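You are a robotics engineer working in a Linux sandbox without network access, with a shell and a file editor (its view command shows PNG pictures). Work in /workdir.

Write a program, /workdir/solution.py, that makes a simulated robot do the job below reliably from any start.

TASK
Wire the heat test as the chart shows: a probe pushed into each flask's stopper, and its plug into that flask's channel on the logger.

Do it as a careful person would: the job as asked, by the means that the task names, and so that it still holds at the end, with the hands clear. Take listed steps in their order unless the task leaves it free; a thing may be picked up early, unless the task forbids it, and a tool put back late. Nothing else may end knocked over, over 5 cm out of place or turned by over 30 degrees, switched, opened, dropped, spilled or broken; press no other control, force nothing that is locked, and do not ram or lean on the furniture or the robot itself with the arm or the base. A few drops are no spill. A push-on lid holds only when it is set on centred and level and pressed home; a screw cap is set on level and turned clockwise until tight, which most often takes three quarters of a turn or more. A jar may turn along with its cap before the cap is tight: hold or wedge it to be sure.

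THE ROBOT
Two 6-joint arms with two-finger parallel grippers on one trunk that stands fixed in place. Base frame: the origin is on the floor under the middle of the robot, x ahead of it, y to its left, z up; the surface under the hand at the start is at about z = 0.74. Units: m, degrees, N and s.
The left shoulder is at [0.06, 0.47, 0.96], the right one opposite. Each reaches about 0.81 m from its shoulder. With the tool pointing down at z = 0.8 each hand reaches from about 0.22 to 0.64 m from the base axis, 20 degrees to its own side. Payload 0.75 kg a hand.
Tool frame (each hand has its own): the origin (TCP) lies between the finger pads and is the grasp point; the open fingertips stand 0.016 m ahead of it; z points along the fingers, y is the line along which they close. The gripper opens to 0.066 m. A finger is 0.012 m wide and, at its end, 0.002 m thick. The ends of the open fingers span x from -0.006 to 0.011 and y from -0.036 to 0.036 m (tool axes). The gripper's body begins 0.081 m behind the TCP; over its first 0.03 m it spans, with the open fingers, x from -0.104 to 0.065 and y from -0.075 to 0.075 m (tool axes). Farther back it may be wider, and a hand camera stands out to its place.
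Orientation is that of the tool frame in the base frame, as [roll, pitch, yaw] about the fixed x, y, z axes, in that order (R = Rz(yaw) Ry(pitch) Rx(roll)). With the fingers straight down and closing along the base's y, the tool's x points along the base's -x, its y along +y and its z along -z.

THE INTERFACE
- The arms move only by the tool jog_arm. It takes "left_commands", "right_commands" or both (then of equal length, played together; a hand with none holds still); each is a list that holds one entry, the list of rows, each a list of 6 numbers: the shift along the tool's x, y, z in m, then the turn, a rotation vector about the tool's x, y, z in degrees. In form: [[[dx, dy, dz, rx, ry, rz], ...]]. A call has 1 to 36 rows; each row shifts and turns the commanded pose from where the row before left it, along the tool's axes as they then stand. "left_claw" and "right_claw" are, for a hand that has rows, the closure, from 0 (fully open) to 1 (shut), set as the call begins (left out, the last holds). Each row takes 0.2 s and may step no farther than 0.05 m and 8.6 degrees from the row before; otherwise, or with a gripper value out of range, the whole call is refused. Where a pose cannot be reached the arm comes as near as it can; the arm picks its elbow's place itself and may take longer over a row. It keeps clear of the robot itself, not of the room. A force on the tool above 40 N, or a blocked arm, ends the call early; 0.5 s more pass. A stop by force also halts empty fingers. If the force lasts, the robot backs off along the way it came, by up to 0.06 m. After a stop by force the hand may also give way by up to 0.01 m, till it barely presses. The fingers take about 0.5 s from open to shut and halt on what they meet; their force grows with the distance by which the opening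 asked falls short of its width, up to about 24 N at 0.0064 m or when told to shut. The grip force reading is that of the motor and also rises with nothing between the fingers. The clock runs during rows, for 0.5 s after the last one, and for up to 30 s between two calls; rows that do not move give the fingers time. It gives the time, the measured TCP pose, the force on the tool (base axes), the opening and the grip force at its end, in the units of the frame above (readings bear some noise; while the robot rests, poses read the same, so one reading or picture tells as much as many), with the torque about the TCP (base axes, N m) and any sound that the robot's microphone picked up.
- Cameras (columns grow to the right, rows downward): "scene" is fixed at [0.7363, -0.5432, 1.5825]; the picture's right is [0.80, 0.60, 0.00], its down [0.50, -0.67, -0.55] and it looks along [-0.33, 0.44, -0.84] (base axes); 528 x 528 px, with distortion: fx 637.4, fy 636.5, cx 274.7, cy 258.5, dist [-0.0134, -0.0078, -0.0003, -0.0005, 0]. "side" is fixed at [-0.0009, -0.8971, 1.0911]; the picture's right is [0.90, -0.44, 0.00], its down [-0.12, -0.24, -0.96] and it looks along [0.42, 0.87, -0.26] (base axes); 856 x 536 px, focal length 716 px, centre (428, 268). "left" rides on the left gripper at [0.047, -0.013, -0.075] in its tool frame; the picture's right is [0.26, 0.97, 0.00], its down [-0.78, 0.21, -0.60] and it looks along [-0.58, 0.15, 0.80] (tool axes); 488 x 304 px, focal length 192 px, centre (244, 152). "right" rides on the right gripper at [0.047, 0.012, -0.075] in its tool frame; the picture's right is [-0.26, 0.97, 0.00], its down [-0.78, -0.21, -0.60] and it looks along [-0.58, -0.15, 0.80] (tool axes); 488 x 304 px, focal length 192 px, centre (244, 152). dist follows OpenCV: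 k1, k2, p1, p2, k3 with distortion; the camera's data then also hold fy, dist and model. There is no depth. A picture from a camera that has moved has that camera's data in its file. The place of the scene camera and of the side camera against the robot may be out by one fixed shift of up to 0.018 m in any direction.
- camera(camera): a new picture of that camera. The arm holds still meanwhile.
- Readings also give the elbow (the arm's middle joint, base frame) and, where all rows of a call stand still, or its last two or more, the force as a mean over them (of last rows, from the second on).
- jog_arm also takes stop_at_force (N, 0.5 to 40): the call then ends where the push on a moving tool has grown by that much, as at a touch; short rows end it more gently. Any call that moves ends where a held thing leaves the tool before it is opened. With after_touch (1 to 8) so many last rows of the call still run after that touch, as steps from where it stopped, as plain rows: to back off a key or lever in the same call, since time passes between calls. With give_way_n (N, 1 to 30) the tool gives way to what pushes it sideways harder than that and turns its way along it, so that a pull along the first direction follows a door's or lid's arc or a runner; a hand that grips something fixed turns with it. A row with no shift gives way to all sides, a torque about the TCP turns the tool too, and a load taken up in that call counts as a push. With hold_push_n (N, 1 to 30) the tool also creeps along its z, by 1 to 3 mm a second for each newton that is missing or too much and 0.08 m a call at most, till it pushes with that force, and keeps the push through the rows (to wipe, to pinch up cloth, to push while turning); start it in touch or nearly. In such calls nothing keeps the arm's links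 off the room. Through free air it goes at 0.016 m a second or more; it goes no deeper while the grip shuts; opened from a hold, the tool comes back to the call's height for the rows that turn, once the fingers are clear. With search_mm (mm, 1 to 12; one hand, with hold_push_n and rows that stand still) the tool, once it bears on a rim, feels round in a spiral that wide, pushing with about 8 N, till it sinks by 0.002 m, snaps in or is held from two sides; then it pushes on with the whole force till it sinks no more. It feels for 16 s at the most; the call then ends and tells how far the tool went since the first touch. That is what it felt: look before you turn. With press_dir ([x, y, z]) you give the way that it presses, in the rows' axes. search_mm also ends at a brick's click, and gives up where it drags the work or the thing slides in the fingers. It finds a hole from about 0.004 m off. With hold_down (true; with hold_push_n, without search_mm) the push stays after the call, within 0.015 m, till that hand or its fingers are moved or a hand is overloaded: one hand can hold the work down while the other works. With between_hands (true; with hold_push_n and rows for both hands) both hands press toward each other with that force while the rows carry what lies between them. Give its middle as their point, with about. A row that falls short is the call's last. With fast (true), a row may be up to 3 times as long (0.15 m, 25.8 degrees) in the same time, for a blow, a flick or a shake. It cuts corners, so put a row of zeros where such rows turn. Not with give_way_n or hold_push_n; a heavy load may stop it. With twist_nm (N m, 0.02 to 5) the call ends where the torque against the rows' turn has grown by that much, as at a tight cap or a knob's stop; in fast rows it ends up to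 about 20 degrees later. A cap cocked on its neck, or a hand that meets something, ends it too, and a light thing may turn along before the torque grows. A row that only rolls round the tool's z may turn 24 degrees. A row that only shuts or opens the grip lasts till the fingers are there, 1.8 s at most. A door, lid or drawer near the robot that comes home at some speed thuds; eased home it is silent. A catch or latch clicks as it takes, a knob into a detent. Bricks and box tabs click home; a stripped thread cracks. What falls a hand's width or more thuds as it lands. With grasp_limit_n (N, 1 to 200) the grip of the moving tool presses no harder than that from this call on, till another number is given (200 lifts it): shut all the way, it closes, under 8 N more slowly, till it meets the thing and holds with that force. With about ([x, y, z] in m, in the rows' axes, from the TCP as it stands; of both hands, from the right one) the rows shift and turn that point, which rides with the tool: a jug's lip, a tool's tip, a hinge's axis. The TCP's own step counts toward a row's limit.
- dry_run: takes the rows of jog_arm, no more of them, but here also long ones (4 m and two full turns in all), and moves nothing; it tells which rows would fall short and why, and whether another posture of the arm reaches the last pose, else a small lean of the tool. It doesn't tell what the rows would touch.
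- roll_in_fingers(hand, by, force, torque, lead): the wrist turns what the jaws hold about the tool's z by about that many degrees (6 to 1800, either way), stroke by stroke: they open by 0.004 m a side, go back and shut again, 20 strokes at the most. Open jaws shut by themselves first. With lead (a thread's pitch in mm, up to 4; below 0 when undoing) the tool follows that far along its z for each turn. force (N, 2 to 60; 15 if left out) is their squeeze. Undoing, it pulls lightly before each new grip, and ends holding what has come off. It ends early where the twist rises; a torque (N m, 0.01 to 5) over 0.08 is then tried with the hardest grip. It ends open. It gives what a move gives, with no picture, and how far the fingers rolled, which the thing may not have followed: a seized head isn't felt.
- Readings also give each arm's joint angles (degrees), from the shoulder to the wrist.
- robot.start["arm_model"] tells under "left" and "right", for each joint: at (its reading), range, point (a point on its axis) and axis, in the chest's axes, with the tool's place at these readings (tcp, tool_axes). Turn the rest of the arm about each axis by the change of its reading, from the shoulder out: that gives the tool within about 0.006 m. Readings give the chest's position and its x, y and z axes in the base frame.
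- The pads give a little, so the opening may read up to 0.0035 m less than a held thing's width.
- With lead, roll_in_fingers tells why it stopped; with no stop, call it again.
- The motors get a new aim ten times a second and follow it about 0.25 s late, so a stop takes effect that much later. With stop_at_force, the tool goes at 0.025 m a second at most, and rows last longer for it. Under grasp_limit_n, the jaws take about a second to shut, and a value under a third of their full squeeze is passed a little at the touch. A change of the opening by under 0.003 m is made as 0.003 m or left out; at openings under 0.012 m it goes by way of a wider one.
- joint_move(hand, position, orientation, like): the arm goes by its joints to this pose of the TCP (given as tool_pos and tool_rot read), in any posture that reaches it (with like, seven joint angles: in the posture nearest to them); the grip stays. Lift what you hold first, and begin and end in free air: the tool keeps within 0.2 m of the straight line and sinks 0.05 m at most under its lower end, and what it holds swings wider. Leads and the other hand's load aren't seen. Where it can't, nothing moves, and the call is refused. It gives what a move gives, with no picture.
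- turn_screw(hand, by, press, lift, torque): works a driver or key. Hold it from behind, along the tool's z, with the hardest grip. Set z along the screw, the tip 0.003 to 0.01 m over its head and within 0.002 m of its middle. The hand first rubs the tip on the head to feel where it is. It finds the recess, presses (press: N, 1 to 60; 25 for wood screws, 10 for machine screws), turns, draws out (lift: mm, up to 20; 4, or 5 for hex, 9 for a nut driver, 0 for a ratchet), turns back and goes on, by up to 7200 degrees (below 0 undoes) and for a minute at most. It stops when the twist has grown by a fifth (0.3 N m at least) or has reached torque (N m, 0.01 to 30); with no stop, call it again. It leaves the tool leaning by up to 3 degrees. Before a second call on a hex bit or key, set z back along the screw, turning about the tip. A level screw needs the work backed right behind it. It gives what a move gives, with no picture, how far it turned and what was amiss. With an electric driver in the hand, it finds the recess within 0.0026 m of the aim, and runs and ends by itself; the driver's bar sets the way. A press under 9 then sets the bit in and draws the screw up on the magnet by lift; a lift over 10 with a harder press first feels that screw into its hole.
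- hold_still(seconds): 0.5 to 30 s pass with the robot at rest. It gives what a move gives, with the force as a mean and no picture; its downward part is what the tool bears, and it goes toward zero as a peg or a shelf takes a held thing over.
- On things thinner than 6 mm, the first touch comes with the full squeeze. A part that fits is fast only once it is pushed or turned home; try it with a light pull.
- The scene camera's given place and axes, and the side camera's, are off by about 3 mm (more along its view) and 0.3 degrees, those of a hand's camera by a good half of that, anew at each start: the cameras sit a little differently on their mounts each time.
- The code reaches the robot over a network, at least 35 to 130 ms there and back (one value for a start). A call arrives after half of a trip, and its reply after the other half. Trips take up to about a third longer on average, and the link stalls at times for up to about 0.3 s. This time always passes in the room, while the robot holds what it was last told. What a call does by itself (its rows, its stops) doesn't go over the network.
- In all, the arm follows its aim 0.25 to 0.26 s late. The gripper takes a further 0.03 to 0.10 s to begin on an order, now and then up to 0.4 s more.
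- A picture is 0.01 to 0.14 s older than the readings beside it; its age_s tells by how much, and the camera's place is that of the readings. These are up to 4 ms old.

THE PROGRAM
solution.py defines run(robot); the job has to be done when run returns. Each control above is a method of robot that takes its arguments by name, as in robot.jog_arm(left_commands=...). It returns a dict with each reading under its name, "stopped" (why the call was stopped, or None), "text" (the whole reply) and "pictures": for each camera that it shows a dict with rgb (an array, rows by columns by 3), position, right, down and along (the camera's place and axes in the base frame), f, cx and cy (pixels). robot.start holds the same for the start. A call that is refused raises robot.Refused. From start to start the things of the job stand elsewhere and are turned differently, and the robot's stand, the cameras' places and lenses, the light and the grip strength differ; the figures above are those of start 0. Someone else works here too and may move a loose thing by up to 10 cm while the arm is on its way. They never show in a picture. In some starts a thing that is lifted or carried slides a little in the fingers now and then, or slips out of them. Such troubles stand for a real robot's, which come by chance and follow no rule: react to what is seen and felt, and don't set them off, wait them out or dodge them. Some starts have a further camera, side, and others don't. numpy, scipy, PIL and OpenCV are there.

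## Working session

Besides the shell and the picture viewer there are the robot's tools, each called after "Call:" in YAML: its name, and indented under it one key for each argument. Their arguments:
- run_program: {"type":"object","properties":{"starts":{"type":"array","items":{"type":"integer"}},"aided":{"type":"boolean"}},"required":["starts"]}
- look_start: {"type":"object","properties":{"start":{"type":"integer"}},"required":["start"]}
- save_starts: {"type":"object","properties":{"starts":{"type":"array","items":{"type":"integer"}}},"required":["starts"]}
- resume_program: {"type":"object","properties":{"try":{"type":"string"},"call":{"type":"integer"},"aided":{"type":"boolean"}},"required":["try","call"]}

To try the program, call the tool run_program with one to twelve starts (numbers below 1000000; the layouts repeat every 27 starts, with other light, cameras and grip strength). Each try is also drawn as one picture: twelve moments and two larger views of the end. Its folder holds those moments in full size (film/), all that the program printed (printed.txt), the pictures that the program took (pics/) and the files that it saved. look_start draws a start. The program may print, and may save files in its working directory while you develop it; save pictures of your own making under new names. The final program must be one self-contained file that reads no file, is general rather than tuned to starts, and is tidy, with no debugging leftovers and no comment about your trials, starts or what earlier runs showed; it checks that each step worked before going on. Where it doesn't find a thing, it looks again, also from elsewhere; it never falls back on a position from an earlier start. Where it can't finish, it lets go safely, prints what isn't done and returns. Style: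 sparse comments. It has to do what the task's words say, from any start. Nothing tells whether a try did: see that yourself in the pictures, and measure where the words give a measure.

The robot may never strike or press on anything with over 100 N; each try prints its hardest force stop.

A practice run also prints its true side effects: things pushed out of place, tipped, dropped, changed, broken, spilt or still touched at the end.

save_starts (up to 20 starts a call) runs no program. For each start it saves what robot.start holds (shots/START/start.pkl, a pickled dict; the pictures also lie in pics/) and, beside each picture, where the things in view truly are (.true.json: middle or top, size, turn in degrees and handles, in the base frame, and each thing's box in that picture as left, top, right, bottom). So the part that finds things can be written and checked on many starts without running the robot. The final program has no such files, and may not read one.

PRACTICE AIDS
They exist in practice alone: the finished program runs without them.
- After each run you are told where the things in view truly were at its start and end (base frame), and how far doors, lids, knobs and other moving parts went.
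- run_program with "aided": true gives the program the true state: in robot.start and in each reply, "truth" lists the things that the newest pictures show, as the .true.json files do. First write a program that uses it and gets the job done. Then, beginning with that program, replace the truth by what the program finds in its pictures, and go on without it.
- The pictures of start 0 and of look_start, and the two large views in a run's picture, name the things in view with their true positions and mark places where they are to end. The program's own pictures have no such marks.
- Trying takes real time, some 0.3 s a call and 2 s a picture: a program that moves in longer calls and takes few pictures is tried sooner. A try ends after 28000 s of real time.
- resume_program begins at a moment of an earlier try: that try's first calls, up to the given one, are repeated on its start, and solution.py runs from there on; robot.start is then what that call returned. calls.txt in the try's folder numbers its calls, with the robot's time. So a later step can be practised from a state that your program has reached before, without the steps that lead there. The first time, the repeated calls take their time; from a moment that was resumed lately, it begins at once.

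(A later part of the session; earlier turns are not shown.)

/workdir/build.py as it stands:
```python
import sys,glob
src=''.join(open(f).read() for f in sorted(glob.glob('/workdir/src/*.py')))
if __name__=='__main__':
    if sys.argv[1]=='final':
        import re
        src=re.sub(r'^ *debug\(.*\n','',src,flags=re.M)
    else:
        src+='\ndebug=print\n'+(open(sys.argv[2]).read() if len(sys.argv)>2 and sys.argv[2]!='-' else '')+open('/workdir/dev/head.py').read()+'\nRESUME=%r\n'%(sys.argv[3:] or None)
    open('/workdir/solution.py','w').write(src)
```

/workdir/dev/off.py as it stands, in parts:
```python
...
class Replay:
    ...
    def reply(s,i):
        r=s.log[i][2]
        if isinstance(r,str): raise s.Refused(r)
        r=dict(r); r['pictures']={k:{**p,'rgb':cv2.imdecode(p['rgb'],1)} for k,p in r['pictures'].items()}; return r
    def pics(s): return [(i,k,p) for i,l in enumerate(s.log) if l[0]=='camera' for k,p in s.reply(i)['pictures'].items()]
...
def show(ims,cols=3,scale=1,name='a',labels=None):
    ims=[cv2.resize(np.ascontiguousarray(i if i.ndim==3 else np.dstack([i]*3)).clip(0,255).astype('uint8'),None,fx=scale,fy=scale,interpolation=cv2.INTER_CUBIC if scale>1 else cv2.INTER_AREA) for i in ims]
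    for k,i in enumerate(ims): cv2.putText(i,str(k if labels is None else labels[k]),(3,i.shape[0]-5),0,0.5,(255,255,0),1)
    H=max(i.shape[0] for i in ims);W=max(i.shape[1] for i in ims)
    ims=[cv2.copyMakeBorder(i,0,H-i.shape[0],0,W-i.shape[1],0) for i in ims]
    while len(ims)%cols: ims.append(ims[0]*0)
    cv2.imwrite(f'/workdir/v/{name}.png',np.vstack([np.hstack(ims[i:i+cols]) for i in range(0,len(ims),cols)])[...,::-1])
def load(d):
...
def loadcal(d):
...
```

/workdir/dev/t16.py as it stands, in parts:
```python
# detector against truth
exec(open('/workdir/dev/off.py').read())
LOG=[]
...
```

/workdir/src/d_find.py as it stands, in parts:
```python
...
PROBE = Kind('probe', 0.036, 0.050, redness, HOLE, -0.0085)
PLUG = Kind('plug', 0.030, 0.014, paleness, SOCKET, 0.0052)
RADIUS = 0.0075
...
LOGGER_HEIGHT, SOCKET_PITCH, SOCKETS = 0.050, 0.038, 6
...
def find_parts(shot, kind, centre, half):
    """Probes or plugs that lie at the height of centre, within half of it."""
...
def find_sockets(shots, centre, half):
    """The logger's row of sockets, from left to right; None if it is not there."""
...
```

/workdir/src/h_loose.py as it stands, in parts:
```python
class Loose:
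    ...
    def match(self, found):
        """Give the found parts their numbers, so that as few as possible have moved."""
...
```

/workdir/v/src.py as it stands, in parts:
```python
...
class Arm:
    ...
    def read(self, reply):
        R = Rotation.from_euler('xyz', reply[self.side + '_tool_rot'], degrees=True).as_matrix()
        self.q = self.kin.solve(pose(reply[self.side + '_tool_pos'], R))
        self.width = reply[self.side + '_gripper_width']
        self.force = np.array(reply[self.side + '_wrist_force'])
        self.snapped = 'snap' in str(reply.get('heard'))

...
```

Call:
run_program:
  starts: [0,3,10,20]
  aided: true

```text
start 0: the program ran to its end; ended at 809 s after 701 calls; force stops 0; side effects: none; picture: runs/020_start0/film.png
truly, at the start (base frame, m): probe lead middle [0.274, -0.087, 0.743]; temperature probe middle [0.261, 0.257, 0.747], turned 2.0 degrees; logger plug middle [0.28, -0.41, 0.747], turned -178.0 degrees; probe lead middle [0.319, -0.058, 0.743]; temperature probe middle [0.317, 0.274, 0.747], turned 0.0 degrees; logger plug middle [0.317, -0.369, 0.747], turned 180.0 degrees; probe lead middle [0.358, -0.058, 0.743]; temperature probe middle [0.357, 0.286, 0.747], turned 0.0 degrees; logger plug middle [0.357, -0.381, 0.747], turned 180.0 degrees; probe lead middle [0.399, -0.058, 0.743]; temperature probe middle [0.397, 0.274, 0.747], turned 0.0 degrees; logger plug middle [0.397, -0.369, 0.747], turned 180.0 degrees; probe lead middle [0.431, -0.156, 0.743]; temperature probe middle [0.46, 0.187, 0.747], turned -6.0 degrees; logger plug middle [0.396, -0.477, 0.747], turned 174.0 degrees; test flask middle [0.545, 0.052, 0.839], turned -90.0 degrees
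truly, at the end (base frame, m): probe lead middle [0.507, -0.061, 0.871]; temperature probe middle [0.545, 0.118, 0.931], turned 116.0 degrees; logger plug middle [0.502, -0.29, 0.804], turned 149.0 degrees; probe lead middle [0.51, -0.075, 0.853]; temperature probe middle [0.545, -0.014, 0.931], turned 97.0 degrees; logger plug middle [0.506, -0.214, 0.804], turned 158.0 degrees; probe lead middle [0.504, 0.039, 0.869]; temperature probe middle [0.545, 0.25, 0.931], turned 2.0 degrees; logger plug middle [0.508, -0.177, 0.804], turned 159.0 degrees; probe lead middle [0.522, -0.043, 0.845]; temperature probe middle [0.545, 0.052, 0.931], turned -104.0 degrees; logger plug middle [0.51, -0.139, 0.804], turned 156.0 degrees; probe lead middle [0.508, -0.007, 0.863]; temperature probe middle [0.546, 0.184, 0.931], turned -113.0 degrees; logger plug middle [0.512, -0.101, 0.804], turned 157.0 degrees; flask cup middle [0.39, 0.485, 0.76], turned -90.0 degrees
[c701 p124] All leads are wired as the chart shows.

start 3: the program ran to its end; ended at 706 s after 417 calls; force stops 0; side effects: none; picture: runs/020_start3/film.png
truly, at the start (base frame, m): probe lead middle [0.263, 0.106, 0.743]; temperature probe middle [0.261, 0.45, 0.747], turned 0.0 degrees; logger plug middle [0.26, -0.217, 0.747], turned 180.0 degrees; probe lead middle [0.405, 0.017, 0.743]; temperature probe middle [0.468, 0.343, 0.747], turned -11.0 degrees; logger plug middle [0.345, -0.288, 0.747], turned 169.0 degrees; probe lead middle [0.342, 0.17, 0.743]; temperature probe middle [0.326, 0.514, 0.747], turned 2.0 degrees; logger plug middle [0.354, -0.152, 0.747], turned -178.0 degrees; probe lead middle [0.39, 0.131, 0.743]; temperature probe middle [0.377, 0.463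, 0.747], turned 2.0 degrees; logger plug middle [0.399, -0.18, 0.747], turned -178.0 degrees; probe lead middle [0.44, 0.125, 0.743]; temperature probe middle [0.43, 0.468, 0.747], turned 1.0 degrees; logger plug middle [0.443, -0.198, 0.747], turned -179.0 degrees; test flask middle [0.545, 0.384, 0.839], turned -90.0 degrees
truly, at the end (base frame, m): probe lead middle [0.263, 0.106, 0.743]; temperature probe middle [0.261, 0.45, 0.747], turned 0.0 degrees; logger plug middle [0.26, -0.217, 0.747], turned 180.0 degrees; probe lead middle [0.405, 0.017, 0.743]; temperature probe middle [0.468, 0.343, 0.747], turned -11.0 degrees; logger plug middle [0.345, -0.288, 0.747], turned 169.0 degrees; probe lead middle [0.342, 0.17, 0.743]; temperature probe middle [0.326, 0.514, 0.747], turned 2.0 degrees; logger plug middle [0.354, -0.152, 0.747], turned -178.0 degrees; probe lead middle [0.39, 0.131, 0.743]; temperature probe middle [0.377, 0.463, 0.747], turned 2.0 degrees; logger plug middle [0.399, -0.18, 0.747], turned -178.0 degrees; probe lead middle [0.44, 0.125, 0.743]; temperature probe middle [0.43, 0.468, 0.747], turned 1.0 degrees; logger plug middle [0.443, -0.198, 0.747], turned -179.0 degrees; test flask middle [0.545, 0.45, 0.839], turned -90.0 degrees
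rying again with the plug for socket 3: a plug is not where it was.
[c279 p101] Trying again with the plug for socket 4: a plug is not where it was.
[c288 p104] Trying again with the plug for socket 4: a plug is not where it was.
[c297 p107] Trying again with the plug for socket 4: a plug is not where it was.
[c306 p110] Trying again with the plug for socket 4: a plug is not where it was.
[c315 p113] Trying again with the plug for socket 4: a plug is not where it was.
[c324 p116] Trying again with the plug for socket 4: a plug is not where it was.
[c333 p119] Trying again with the plug for socket 4: a plug is not where it was.
[c342 p122] Trying again with the plug for socket 4: a plug is not where it was.
[c351 p125] Trying again with the plug for socket 6: a plug is not where it was.
[c360 p128] Trying again with the plug for socket 6: a plug is not where it was.
[c369 p131] Trying again with the plug for socket 6: a plug is not where it was.
[c378 p134] Trying again with the plug for socket 6: a plug is not where it was.
[c387 p137] Trying again with the plug for socket 6: a plug is not where it was.
[c396 p140] Trying again with the plug for socket 6: a plug is not where it was.
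[c405 p143] Trying again with the plug for socket 6: a plug is not where it was.
[c414 p146] Trying again with the plug for socket 6: a plug is not where it was.
[c417 p146] Not done: the plug for socket 1, the plug for socket 2, the plug for socket 3, the plug for socket 4, the plug for socket 6.

start 10: the program ran to its end; ended at 493 s after 357 calls; force stops 0; side effects: none; picture: runs/020_start10/film.png
truly, at the start (base frame, m): probe lead middle [0.211, 0.024, 0.743]; temperature probe middle [0.209, 0.368, 0.747], turned 0.0 degrees; logger plug middle [0.209, -0.299, 0.747], turned 180.0 degrees; probe lead middle [0.256, 0.003, 0.743]; temperature probe middle [0.248, 0.335, 0.747], turned 1.0 degrees; logger plug middle [0.261, -0.308, 0.747], turned -179.0 degrees; probe lead middle [0.295, 0.122, 0.743]; temperature probe middle [0.306, 0.466, 0.747], turned -2.0 degrees; logger plug middle [0.283, -0.201, 0.747], turned 178.0 degrees; probe lead middle [0.338, 0.111, 0.743]; temperature probe middle [0.346, 0.443, 0.747], turned -2.0 degrees; logger plug middle [0.326, -0.2, 0.747], turned 178.0 degrees; probe lead middle [0.417, 0.009, 0.743]; temperature probe middle [0.388, 0.352, 0.747], turned 4.0 degrees; logger plug middle [0.437, -0.314, 0.747], turned -176.0 degrees; test flask middle [0.495, 0.268, 0.839], turned -90.0 degrees
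truly, at the end (base frame, m): probe lead middle [0.211, 0.024, 0.743]; temperature probe middle [0.209, 0.368, 0.747], turned 0.0 degrees; logger plug middle [0.209, -0.299, 0.747], turned 180.0 degrees; probe lead middle [0.33, 0.043, 0.781]; temperature probe middle [0.237, 0.296, 0.748], turned -2.0 degrees; logger plug middle [0.486, -0.069, 0.804], turned 167.0 degrees; probe lead middle [0.337, 0.123, 0.781]; temperature probe middle [0.284, 0.428, 0.748], turned 177.0 degrees; logger plug middle [0.487, -0.031, 0.804], turned 171.0 degrees; probe lead middle [0.406, 0.152, 0.777]; temperature probe middle [0.349, 0.406, 0.748], turned -9.0 degrees; logger plug middle [0.487, 0.007, 0.804], turned 173.0 degrees; probe lead middle [0.434, 0.02, 0.774]; temperature probe middle [0.405, 0.246, 0.748], turned -177.0 degrees; logger plug middle [0.488, 0.045, 0.804], turned -178.0 degrees; test flask middle [0.495, 0.4, 0.839], turned -90.0 degrees
[c317 p73] Trying again with the plug for socket 6: a plug is not where it was.
[c324 p75] Trying again with the plug for socket 6: a plug is not where it was.
[c331 p77] Trying again with the plug for socket 6: a plug is not where it was.
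[c338 p79] Trying again with the plug for socket 6: a plug is not where it was.
[c345 p81] Trying again with the plug for socket 6: a plug is not where it was.
[c352 p83] Trying again with the plug for socket 6: a plug is not where it was.
[c355 p83] Trying again with the plug for socket 6: no free way for the right hand.
[c356 p83] Trying again with the plug for socket 6: no free way for the right hand.
[c357 p83] Traceback (most recent call last):

start 20: the program ran to its end; ended at 1738 s after 1079 calls; force stops 0; side effects: none; picture: runs/020_start20/film.png
truly, at the start (base frame, m): probe lead middle [0.311, -0.024, 0.743]; temperature probe middle [0.304, 0.32, 0.747], turned 1.0 degrees; logger plug middle [0.312, -0.347, 0.747], turned -179.0 degrees; probe lead middle [0.364, -0.131, 0.743]; temperature probe middle [0.36, 0.201, 0.747], turned 0.0 degrees; logger plug middle [0.364, -0.442, 0.747], turned -180.0 degrees; probe lead middle [0.395, -0.019, 0.743]; temperature probe middle [0.375, 0.324, 0.747], turned 3.0 degrees; logger plug middle [0.41, -0.342, 0.747], turned -177.0 degrees; probe lead middle [0.516, -0.186, 0.743]; temperature probe middle [0.532, 0.146, 0.747], turned -3.0 degrees; logger plug middle [0.497, -0.496, 0.747], turned 177.0 degrees; probe lead middle [0.499, -0.076, 0.743]; temperature probe middle [0.506, 0.268, 0.747], turned -2.0 degrees; logger plug middle [0.486, -0.399, 0.747], turned 178.0 degrees; test flask middle [0.595, 0.052, 0.839], turned -90.0 degrees
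truly, at the end (base frame, m): probe lead middle [0.566, -0.111, 0.81]; temperature probe middle [0.668, 0.121, 0.748], turned -1.0 degrees; logger plug middle [0.579, -0.336, 0.804], turned 138.0 degrees; probe lead middle [0.572, -0.09, 0.856]; temperature probe middle [0.595, -0.014, 0.931], turned -19.0 degrees; logger plug middle [0.579, -0.26, 0.804], turned -145.0 degrees; probe lead middle [0.575, 0.031, 0.873]; temperature probe middle [0.595, 0.25, 0.931], turned -19.0 degrees; logger plug middle [0.578, -0.221, 0.807], turned -148.0 degrees; probe lead middle [0.558, -0.149, 0.783]; temperature probe middle [0.543, 0.053, 0.747], turned 156.0 degrees; logger plug middle [0.578, -0.146, 0.804], turned 159.0 degrees; probe lead middle [0.515, -0.077, 0.765]; temperature probe middle [0.518, 0.229, 0.748], turned 179.0 degrees; logger plug middle [0.578, -0.184, 0.804], turned 157.0 degrees; flask cup middle [0.44, 0.485, 0.76], turned -90.0 degrees
ith the probe for socket 2: a probe is not where it was.
[c668 p126] Trying again with the probe for socket 6: the left arm was stopped (it fell short).
[c691 p136] Trying again with the probe for socket 6: the left arm was stopped (it fell short).
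[c741 p160] Trying again with the probe for socket 6: a probe was not found.
[c790 p184] Trying again with the probe for socket 6: a probe was not found.
[c837 p207] Trying again with the probe for socket 6: a probe was not found.
[c870 p223] Trying again with the probe for socket 6: a probe lies where it cannot be gripped.
[c881 p228] Trying again with the probe for socket 6: a probe is not where it was.
[c894 p233] Trying again with the probe for socket 6: a probe is not where it was.
[c907 p238] Trying again with the probe for socket 1: a probe is not where it was.
[c921 p243] Trying again with the probe for socket 1: a probe is not where it was.
[c935 p248] Trying again with the probe for socket 1: a probe is not where it was.
[c949 p253] Trying again with the probe for socket 1: a probe is not where it was.
[c963 p258] Trying again with the probe for socket 1: a probe is not where it was.
[c977 p263] Trying again with the probe for socket 1: a probe is not where it was.
[c991 p268] Trying again with the probe for socket 1: a probe is not where it was.
[c1005 p273] Trying again with the probe for socket 1: a probe is not where it was.
[c1079 p285] Not done: the probe for socket 2, the probe for socket 6, the probe for socket 1.
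```

```bash
cd /workdir; cat > dev/lg.sh <<'E'
#!/bin/bash
# lg.sh RUN:START from to [grep -v pattern]
d=$(printf "runs/%03d_start%s" ${1%%:*} ${1##*:})
grep -v -E "${4:-push|marks|refind| down \[|width|hold |yaw|spots|tap }" /workdir/$d/out.txt | sed 's/  */ /g; s/\.0\b//g; s/-0\b\([],]\)/0\1/g' | awk -F'[c ]' -v a=$2 -v b=$3 '$2>=a&&$2<=b' | cut -c1-${W:-150}
E
chmod +x dev/lg.sh; dev/lg.sh 20:3 56 85; echo; dev/lg.sh 20:10 280 325;  tail -12 runs/020_start10/out.txt | cut -c1-150; echo; dev/lg.sh 20:20 56 720 "push|marks|refind| down \[|width|hold |yaw|spots|tap |aim|mouth|partner|chamfer"
```

```text
[c56 p26] calibration 4580 2250 0.16256167999709703 
[c56 p26] [[ 0.4775 -0.1258 -0.372 -2.4955 -1.4251 3.9107 0.031 0.0958 0.108 -1.2905 -0.0782 -2.5383 0.0553 -0.1413 -0.0532]
[c56 p26] socket row 0.49703726
[c56 p26] holes [0.175, 0.17, 0.167, 0.16, 0.154, 0.083, 0.08, 0.08]
[c56 p26] chart [0.98 0.97 0.97 0.98 0.99] 0.19 0.34
[c56 p26] table 0.7425552184646003 wiring [[0, 1, 2, 3, 5], [3, 1, 4, 0, 2]] [[[0.268, 0.428], [0.385, 0.441], [0.335, 0.492], [0.438, 0.446], [0.471,
[c58 p27] scan probe 1 looks; {0: [1, 0], 1: [0, 0], 2: [0, 0], 3: [0, 0], 4: [0, -1]} 5
[c60 p28] scan plug 1 looks; {0: [-1, 0], 1: [-1, 0], 2: [-1, 0], 3: [0, 0], 4: [0, 0]} 5
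[c60 p28] plans 5 6
[c60 p28] == grasp plug 1 [ 0.4014 -0.1809] [ 0.03 -1. ] [41. 0. 0.]
[c63 p29] Trying again with the plug for socket 1: a plug is not where it was.
[c66 p30] scan probe 1 looks; {0: [0, 0], 1: [0, 0], 2: [0, 0], 3: [0, 0], 4: [0, 0]} 5
[c69 p31] scan plug 1 looks; {0: [0, -1], 1: [0, -1], 2: [0, -1], 3: [0, -1], 4: [0, 0]} 5
[c69 p31] plans 7 6
[c69 p31] == grasp plug 1 [ 0.4017 -0.1815] [ 0.02 -1. ] [41. 0. 0.]
[c72 p32] Trying again with the plug for socket 1: a plug is not where it was.
[c75 p33] scan probe 1 looks; {0: [0, 0], 1: [0, 0], 2: [0, 0], 3: [0, 0], 4: [0, 0]} 5
[c78 p34] scan plug 1 looks; {0: [0, 0], 1: [0, 0], 2: [0, 0], 3: [0, 0], 4: [0, 0]} 5
[c78 p34] plans 5 6
[c78 p34] == grasp plug 1 [ 0.4012 -0.1814] [ 0.02 -1. ] [41. 0. 0.]
[c81 p35] Trying again with the plug for socket 1: a plug is not where it was.
[c84 p36] scan probe 1 looks; {0: [0, 0], 1: [0, 0], 2: [0, 0], 3: [0, 0], 4: [0, 0]} 5

[c290 p70] mouth [-0. -0.6 0.7] shift 0
[c298 p70] aim [-0.3 0.2 0. ] at [-1. 0.7 -2.2]
[c312 p71] seat True 0.5
[c314 p72] scan plug 1 looks; {4: [0, 0]} 1
[c314 p72] plans None 49
[c314 p72] == grasp plug 4 [ 0.2066 -0.3017] [-0. -1.] [20. 28. 0.]
[c317 p73] Trying again with the plug for socket 6: a plug is not where it was.
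[c321 p74] scan plug 1 looks; {4: [0, 3]} 1
[c321 p74] plans None 49
[c321 p74] == grasp plug 4 [ 0.2062 -0.2988] [-0. -1.] [20. 28. 0.]
[c324 p75] Trying again with the plug for socket 6: a plug is not where it was.
    job.wire()
    ~~~~~~~~^^
  File "solution.py", line 1506, in wire
    self.room.park(self.right)
    ~~~~~~~~~~~~~~^^^^^^^^^^^^
  File "solution.py", line 876, in park
    self.travel(arm, parked(arm))
    ~~~~~~~~~~~^^^^^^^^^^^^^^^^^^
  File "solution.py", line 871, in travel
    raise Trouble(f'no free way for the {arm.side} hand')
<run_path>.Trouble: no free way for the right hand
[c357 p83] 

[c56 p26] calibration 3552 1762 0.1828120493255324 
[c56 p26] [[ 0.3963 0.0622 -0.1782 -2.3789 -2.0442 -3.1962 -0.0262 0.106 0.1177 -1.8158 0.2711 1.8994 0.0367 -0.0177 0.0131]
[c56 p26] socket row 0.47293448
[c56 p26] holes [0.157, 0.156, 0.156, 0.152, 0.147, 0.043, 0.034, 0.03]
[c56 p26] chart [0.96 0.98 0.97 0.97 0.95] 0.15 0.3
[c56 p26] table 0.7405673654074157 wiring [[0, 1, 2, 3, 5], [3, 1, 4, 0, 2]] [[[0.312, 0.297], [0.367, 0.178], [0.384, 0.301], [0.511, 0.244], [0.536,
[c58 p27] scan probe 1 looks; {0: [-1, 0], 1: [-1, 0], 2: [-1, -1], 3: [0, 0], 4: [0, 0]} 5
[c60 p28] scan plug 1 looks; {0: [1, 1], 1: [-1, -3], 2: [0, -1], 3: [0, 2], 4: [0, -1]} 5
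[c60 p28] plans 4 6
[c60 p28] == grasp plug 4 [ 0.499 -0.5002] [-0.07 -1. ] [41. 0. 0.]
[c63 p29] Trying again with the plug for socket 1: a plug is not where it was.
[c66 p30] scan probe 1 looks; {0: [0, 0], 1: [0, 0], 2: [0, 0], 3: [0, 0], 4: [0, 0]} 5
[c69 p31] scan plug 1 looks; {0: [-1, 1], 1: [0, 3], 2: [0, 2], 3: [0, 1], 4: [1, 2]} 5
[c69 p31] plans 4 6
[c69 p31] == grasp plug 4 [ 0.4996 -0.4979] [-0.06 -1. ] [41. 0. 0.]
[c83 p34] scan probe 1 looks; {0: [0, 0], 1: [0, 0], 2: [0, 0], 3: [0, 0], 4: [0, -31]} 5
[c130 p40] seat True -0.3
[c134 p42] scan probe 2 looks; {0: [0, 0], 1: [0, 0], 2: [0, 0], 3: [1, -1], 4: [9, -83]} 5
[c136 p43] scan plug 1 looks; {0: [1, -2], 1: [0, -5], 2: [0, -3], 3: [0, -3]} 4
[c136 p43] plans 8 6
[c136 p43] == grasp plug 2 [ 0.4889 -0.4027] [-0.05 -1. ] [38. 0. 0.]
[c151 p47] scan probe 2 looks; {0: [1, 1], 1: [1, 0], 2: [0, 1], 3: [1, -33], 4: [0, -1]} 5
[c193 p53] seat True -0.3
[c195 p54] scan probe 1 looks; {0: [0, -1], 1: [1, -1], 2: [1, -1], 3: [10, -6], 4: [-3, 12]} 5
[c197 p55] scan plug 1 looks; {0: [0, 0], 1: [0, 2], 3: [0, 2]} 3
[c197 p55] plans 4 6
[c197 p55] == grasp plug 3 [ 0.413 -0.3433] [ 0.05 -1. ] [41. 0. 0.]
[c209 p58] scan probe 1 looks; {0: [0, 0], 1: [0, 0], 2: [3, -29], 3: [0, 0], 4: [0, 0]} 5
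[c268 p64] seat True 2
[c270 p65] scan probe 1 looks; {0: [0, 0], 1: [0, 0], 2: [9, -29], 3: [1, 0], 4: [0, 0]} 5
[c272 p66] scan plug 1 looks; {0: [0, 1], 1: [0, 3]} 2
[c272 p66] plans 4 6
[c272 p66] == grasp plug 1 [ 0.3658 -0.4431] [ 0.01 -1. ] [41. 0. 0.]
[c275 p67] Trying again with the plug for socket 4: a plug is not where it was.
[c280 p69] scan probe 2 looks; {0: [-1, 1], 1: [0, 0], 2: [0, 0], 3: [0, 0], 4: [0, 0]} 5
[c283 p70] scan plug 1 looks; {0: [-1, 0], 1: [-1, -1]} 2
[c283 p70] plans 4 6
[c283 p70] == grasp plug 1 [ 0.365 -0.4441] [-0. -1.] [41. 0. 0.]
[c299 p74] scan probe 2 looks; {0: [0, 0], 1: [1, -31], 2: [0, 0], 3: [0, 0], 4: [0, 0]} 5
[c351 p80] seat True -0.3
[c353 p81] scan plug 1 looks; {0: [1, 0]} 1
[c353 p81] plans 4 6
[c353 p81] == grasp plug 0 [ 0.3144 -0.3476] [-0.02 -1. ] [41. 0. 0.]
[c356 p82] Trying again with the plug for socket 6: a plug is not where it was.
[c360 p83] scan plug 1 looks; {0: [0, 0]} 1
[c360 p83] plans 4 6
[c360 p83] == grasp plug 0 [ 0.3142 -0.3473] [-0.01 -1. ] [41. 0. 0.]
[c416 p91] seat True -0.3
[c423 p94] scan probe 3 looks; {0: [14, -132], 1: [-4, 16], 2: [-1, 0], 3: [1, 0], 4: [0, 1]} 5
[c423 p94] plans 6 7
[c423 p94] == grasp probe 1 [0.3646 0.1621] [-0.13 0.99] [41. 0. 0.]
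[c483 p102] seat True 0.8
[c485 p103] scan probe 1 looks; {0: [-1, 0], 2: [0, 0], 3: [0, 0], 4: [-1, 0]} 4
[c485 p103] plans 45 40
[c485 p103] == grasp probe 3 [0.5236 0.2054] [0.03 1. ] [ 41. 15. -15.]
[c488 p104] Trying again with the probe for socket 2: a probe is not where it was.
[c492 p105] scan probe 1 looks; {0: [0, 0], 2: [0, 0], 3: [0, 0], 4: [0, 0]} 4
[c492 p105] plans 45 39
[c492 p105] == grasp probe 3 [0.5235 0.2053] [0.03 1. ] [ 41. 15. -15.]
[c495 p106] Trying again with the probe for socket 2: a probe is not where it was.
[c499 p107] scan probe 1 looks; {0: [0, 0], 2: [0, 0], 3: [0, 0], 4: [0, 0]} 4
[c499 p107] plans 45 39
[c499 p107] == grasp probe 3 [0.5234 0.2053] [0.03 1. ] [ 41. 15. -15.]
[c502 p108] Trying again with the probe for socket 2: a probe is not where it was.
[c506 p109] scan probe 1 looks; {0: [0, 0], 2: [0, 0], 3: [0, 0], 4: [0, 0]} 4
[c506 p109] plans 45 39
[c506 p109] == grasp probe 3 [0.5232 0.2054] [0.02 1. ] [ 41. 15. -15.]
[c509 p110] Trying again with the probe for socket 2: a probe is not where it was.
[c513 p111] scan probe 1 looks; {0: [0, 0], 2: [0, 0], 3: [0, 0], 4: [0, 0]} 4
[c513 p111] plans 45 39
[c513 p111] == grasp probe 3 [0.523 0.205] [0.03 1. ] [ 41. 15. -15.]
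[c516 p112] Trying again with the probe for socket 2: a probe is not where it was.
[c520 p113] scan probe 1 looks; {0: [0, 0], 2: [0, 0], 3: [0, 0], 4: [0, 0]} 4
[c520 p113] plans 45 39
[c520 p113] == grasp probe 3 [0.5228 0.2051] [0.03 1. ] [ 41. 15. -15.]
[c523 p114] Trying again with the probe for socket 2: a probe is not where it was.
[c527 p115] scan probe 1 looks; {0: [1, 0], 2: [1, 0], 3: [1, 0], 4: [1, 0]} 4
[c527 p115] plans 45 39
[c527 p115] == grasp probe 3 [0.5236 0.2052] [0.03 1. ] [ 41. 15. -15.]
[c530 p116] Trying again with the probe for socket 2: a probe is not where it was.
[c534 p117] scan probe 1 looks; {0: [-1, 0], 2: [-1, 0], 3: [-1, 0], 4: [-1, -1]} 4
[c534 p117] plans 45 39
[c534 p117] == grasp probe 3 [0.5226 0.205 ] [0.03 1. ] [ 41. 15. -15.]
[c537 p118] Trying again with the probe for socket 2: a probe is not where it was.
[c541 p119] scan probe 1 looks; {0: [1, 0], 2: [1, 0], 3: [1, 0], 4: [1, 0]} 4
[c541 p119] plans 4 7
[c541 p119] == grasp probe 0 [0.3231 0.1649] [-0.41 0.91] [41. 0. 0.]
[c668 p126] Trying again with the probe for socket 6: the left arm was stopped (it fell short).
[c691 p136] Trying again with the probe for socket 6: the left arm was stopped (it fell short).
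```

```bash
cd /workdir && cat > dev/pv.py <<'E'
# pv.py [scale cols] RUN:START/pic ...   (pic numbers as in out.txt)
exec(open('/workdir/dev/off.py').read())
a=sys.argv[1:]; scale,cols=float(a[0]),int(a[1]); ims=[]; R={}; lab=[]
for t in a[2:]:
    if '/' in t: d,t=t.split('/')
    if d not in R: r=Replay(d); R[d]=r,[i for i,l in enumerate(r.log) if l[0]=='camera']
    r,idx=R[d]; ims.append(list(r.reply(idx[int(t)-1])['pictures'].values())[0]['rgb']); lab.append(d+'/'+t)
show(ims,cols,scale,labels=lab)
E
python3 dev/pv.py 1 3 20:3/29 20:10/73 20:20/29 104 64 120 123 124 125 126 127 228; dev/lg.sh 20:20 235 268 "marks|refind|tap" | tail -22;  dev/lg.sh 20:20 545 668 "refind|tap" | cut -c1-110| tail -42
```

```text
[c239 p63] aim [-0.3 -0.1 0. ] at [-0.6 2. 1.4]
[c250 p63] aim [-0.2 -0.8 0. ] at [ 1. -1.6 -3.6]
[c251 p63] push [ 1.1 -0.9 -7.3] [-4.8 -1.4 4.6] 2 [-0.2 -0.2 0.4] False
[c252 p63] push [ 1.7 -0.9 -8.2] [-8.3 -5.5 11.5] 4 [ 0.2 -0. 0. ] False
[c253 p63] push [ 1.6 -1. -8.5] [-1.6 -1.2 8.3] 6 [0.2 0. 0. ] False
[c254 p63] push [ 1.4 -1.1 -8.7] [0.4 0.5 8.6] 9 [-0. -0. 0.3] False
[c255 p63] push [ 1.5 -0.9 -9.3] [-2.5 -1.9 13.2] 11 [ 0.2 -0.1 -0.1] False
[c256 p63] push [ 1.5 -0.9 -9.8] [-4.2 -0.5 15.8] 14 [ 0.2 -0.1 -0.1] False
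[c257 p63] push [ 1.6 -0.6 -10.2] [-8.4 -4.7 19.3] 16 [ 0. -0.2 0.1] False
[c258 p63] push [ 1.4 -1.1 -11.8] [-0.7 -0.2 17.9] 17 [-0.1 -0.2 0.3] False
[c259 p63] push [ 1.6 -0.9 -12.3] [-1.8 0.8 21. ] 20 [-0.2 -0.5 0.5] False
[c260 p63] push [ 1.5 -0.9 -12.5] [-3.6 -1.5 23. ] 22 [-0.1 -0.4 0.4] False
[c261 p63] push [ 1.4 -0.9 -12.7] [ 0.3 0.2 28. ] 25 [-0.1 -0.3 0.1] False
[c262 p63] push [ 1.7 -0.8 -13. ] [-8.9 -1.3 27.9] 28 [-0.4 -0.4 0.6] True
[c268 p64] seat True 2
[c550 p121] down [-0.5 0.7 -1.3]
[c551 p121] width 0.0135
[c554 p122] marks [[-36.5, 0.25], [2.25, 0.25], [32.25, -2.25]] 4.5
[c554 p122] hold [-2.7 -0.5 1.6] [-16.3 0.3] 21.8
[c554 p122] yaw -25 slack [23.] gap [0.0112]
[c561 p125] marks [[-34.75, -1.25], [7, -1.25], [67.5, 5]] 0.5
[c561 p125] hold [ 0.6 -0.8 0.8] [5.9 0.2] 2.7
[c561 p125] spots [[-1.8, -2.9], [-0.8, 0.1], [-0.9, 0]]
[c569 p126] mouth [ 0.3 0.1 -0.1] shift -1
[c579 p126] aim [-1.2 0.3 0. ] at [-0.5 0.1 -0.1]
[c594 p126] aim [-2. 0.2 0. ] at [-1.7 0.3 -0.6]
[c607 p126] chamfer [-0.3 -1.3 -0.6]
[c608 p126] chamfer [ 0.2 -1.1 -0.7]
[c609 p126] chamfer [ 0.8 -1.2 -1.1]
[c609 p126] aim [-1.1 -1.1 0. ] at [ 0.8 -1.2 -1.1]
[c624 p126] chamfer [-0.9 0.7 -0.9]
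[c625 p126] chamfer [-1.7 0.5 -0.9]
[c626 p126] chamfer [-2.6 0.4 -0.7]
[c626 p126] aim [-1. 1.5 0. ] at [-2.6 0.4 -0.7]
[c635 p126] aim [-1.9 -1.2 0. ] at [-1.5 -3. 4.2]
[c649 p126] chamfer [ 2.6 0.9 -1.3]
[c650 p126] chamfer [ 3.6 0.7 -1.6]
[c651 p126] chamfer [ 4.9 1.2 -4.2]
[c651 p126] aim [0. 1.1 0. ] at [ 4.9 1.2 -4.2]
[c652 p126] push [ 5.4 0.4 -4.3] [ 5. -3.4 3. ] 6 [ 0.1 -0.4 -0.3] False
[c653 p126] push [ 4.5 0.1 -4.4] [ 8.1 -4.9 5.9] 9 [-0.2 -0.2 -0.1] False
[c654 p126] push [ 3. 0.5 -4.6] [ 6.9 -4.9 8. ] 11 [ 0.2 -0.4 -0.2] False
[c655 p126] push [ 2.4 0. -4.8] [ 7.4 -3.9 11. ] 14 [-0.3 -0.1 -0.1] False
[c656 p126] push [ 2. 0.1 -4.8] [ 2.6 -1.8 11.3] 17 [-0.1 -0.1 0. ] False
[c657 p126] push [ 1.8 0.8 -5. ] [ 1.6 -1.3 12.4] 20 [ 0.2 -0.4 -0.1] False
[c658 p126] push [ 1.8 0.7 -6. ] [ 4.8 0.2 18.3] 22 [-0.4 0. 0.4] False
[c659 p126] push [ -7.6 8. -46.4] [-1.6 0.1 1.6] 0 [ 3.4 2.8 -0.5] False
[c660 p126] push [ -1.7 6.1 -46.9] [ 6.4 -4.3 2.4] 2 [ 0.1 -0.4 -0.2] False
[c661 p126] push [ 0.8 4.2 -46.1] [-6.6 5.8 3. ] 6 [ 0.1 -0.3 0.1] False
[c662 p126] push [ 1.7 3.5 -46. ] [-9.2 7.7 8. ] 9 [ 0.3 0.1 -0.1] False
[c663 p126] push [ 1.7 3.4 -46. ] [ 4.1 -2. 9.1] 12 [ 0.1 -0. -0.2] False
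[c664 p126] push [ 1.6 4.4 -46.1] [-0.2 0.2 9. ] 15 [ 0.4 -0.4 -0.2] False
[c665 p126] push [ 0.7 5.7 -46.3] [-0.3 2.3 21.8] 18 [ 0.4 -0.1 -0.1] False
[c666 p126] push [ 1. 4.2 -46.4] [-6.2 6.2 20.1] 21 [-0.2 0.1 0.3] False
[c667 p126] push [ 2.1 9.3 -46.4] [-2.7 1.9 24.4] 24 [ 1.1 -0.8 -0.4] False
[c668 p126] Trying again with the probe for socket 6: the left arm was stopped (it fell short).
```

View /workdir/v/a.png

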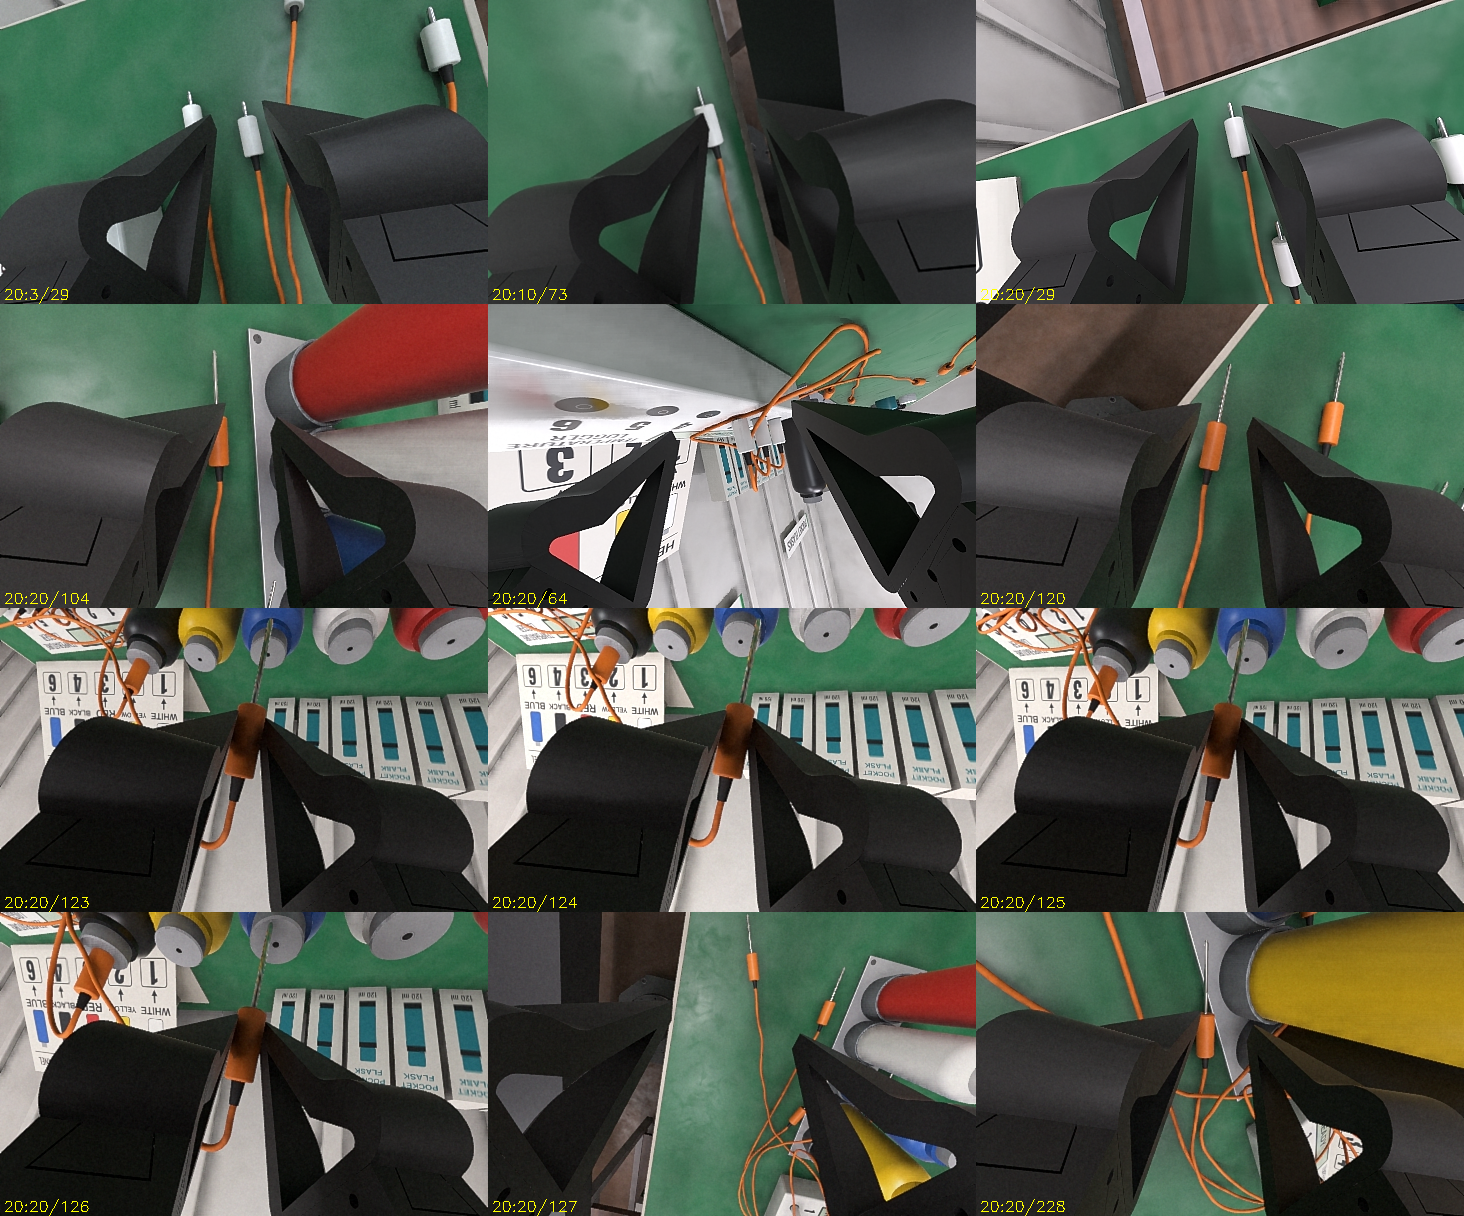

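```bash
cd /workdir && cat > dev/t18.py <<'E'
exec(open('/workdir/dev/off.py').read())
import collections,re
C=collections.Counter()
for d in sorted(glob.glob('/workdir/runs/*/rec.pkl')):
    try: st,log=pickle.load(open(d,'rb'))
    except Exception: continue
    for n,kw,r in log:
        if isinstance(r,str): C['REFUSED '+re.sub(r'[\d.]+','#',r)[:200]]+=1; continue
        if r.get('stopped'): C['STOP '+re.sub(r'[\d.]+','#',str(r['stopped']))[:250]]+=1
        for l in r['text'].split('\n'):
            if not re.match(r'(clock|left_|right_|chest|(left|right) joints allow)',l): C[re.sub(r'[\d.]+','#',l)[:250]]+=1
for k,v in C.most_common(25): print(v,k)
E
python3 dev/t18.py; cat > dev/t15.py <<'E'
exec(open('/workdir/dev/off.py').read())
debug=lambda *a:None
def tr(frame,event,arg):
    if frame.f_code.co_name!='fit_part': return None
    def loc(frame,event,arg):
        if event=='return':
            l=frame.f_locals; print('  line',frame.f_lineno,l['centre'][:2].round(3),len(l['points']),{k:np.round(l[k],2).tolist() for k in('fit','body','ground','boots') if k in l}, 'OK' if arg else '')
        return loc
    return loc
for t in sys.argv[1:]:
    d,k,x,y=t.split('/'); r,arms,shots=loadcal(d); s=shots[int(k)-1]; kind=PROBE if s.arm.side=='left' else PLUG
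    tz=np.median(find_sockets(shots[:26], np.array([0.52, -0.08, 0.74 + LOGGER_HEIGHT]), (0.17, 0.42))[:,2])-0.05
    print(t); sys.settrace(tr); ps=find_parts(s,kind,np.r_[float(x),float(y),tz+RADIUS],0.012); sys.settrace(None); print(ps)
E
python3 dev/t15.py 20:3/29/.4014/-.1809 20:20/29/.499/-.5
```

```text
1206 taken
36 heard: snap
2 STOP stopped in row # (right hand): it sank and bears again, or is held from two sides; the commanded pose is now the measured one
2 the right tool went since the first touch: [-#, -#, -#]
2 stopped in row # (right hand): it sank and bears again, or is held from two sides; the commanded pose is now the measured one
1 heard: thud
20:3/29/.4014/-.1809
  line 500 [ 0.403 -0.183] 809 {} 
  line 506 [ 0.379 -0.223] 1128 {'fit': 0.25, 'body': [94.27, 125.27, 113.83], 'ground': [90.97, 119.36, 104.77]} 
[]
20:20/29/.499/-.5
  line 500 [ 0.497 -0.498] 866 {} 
[]
```

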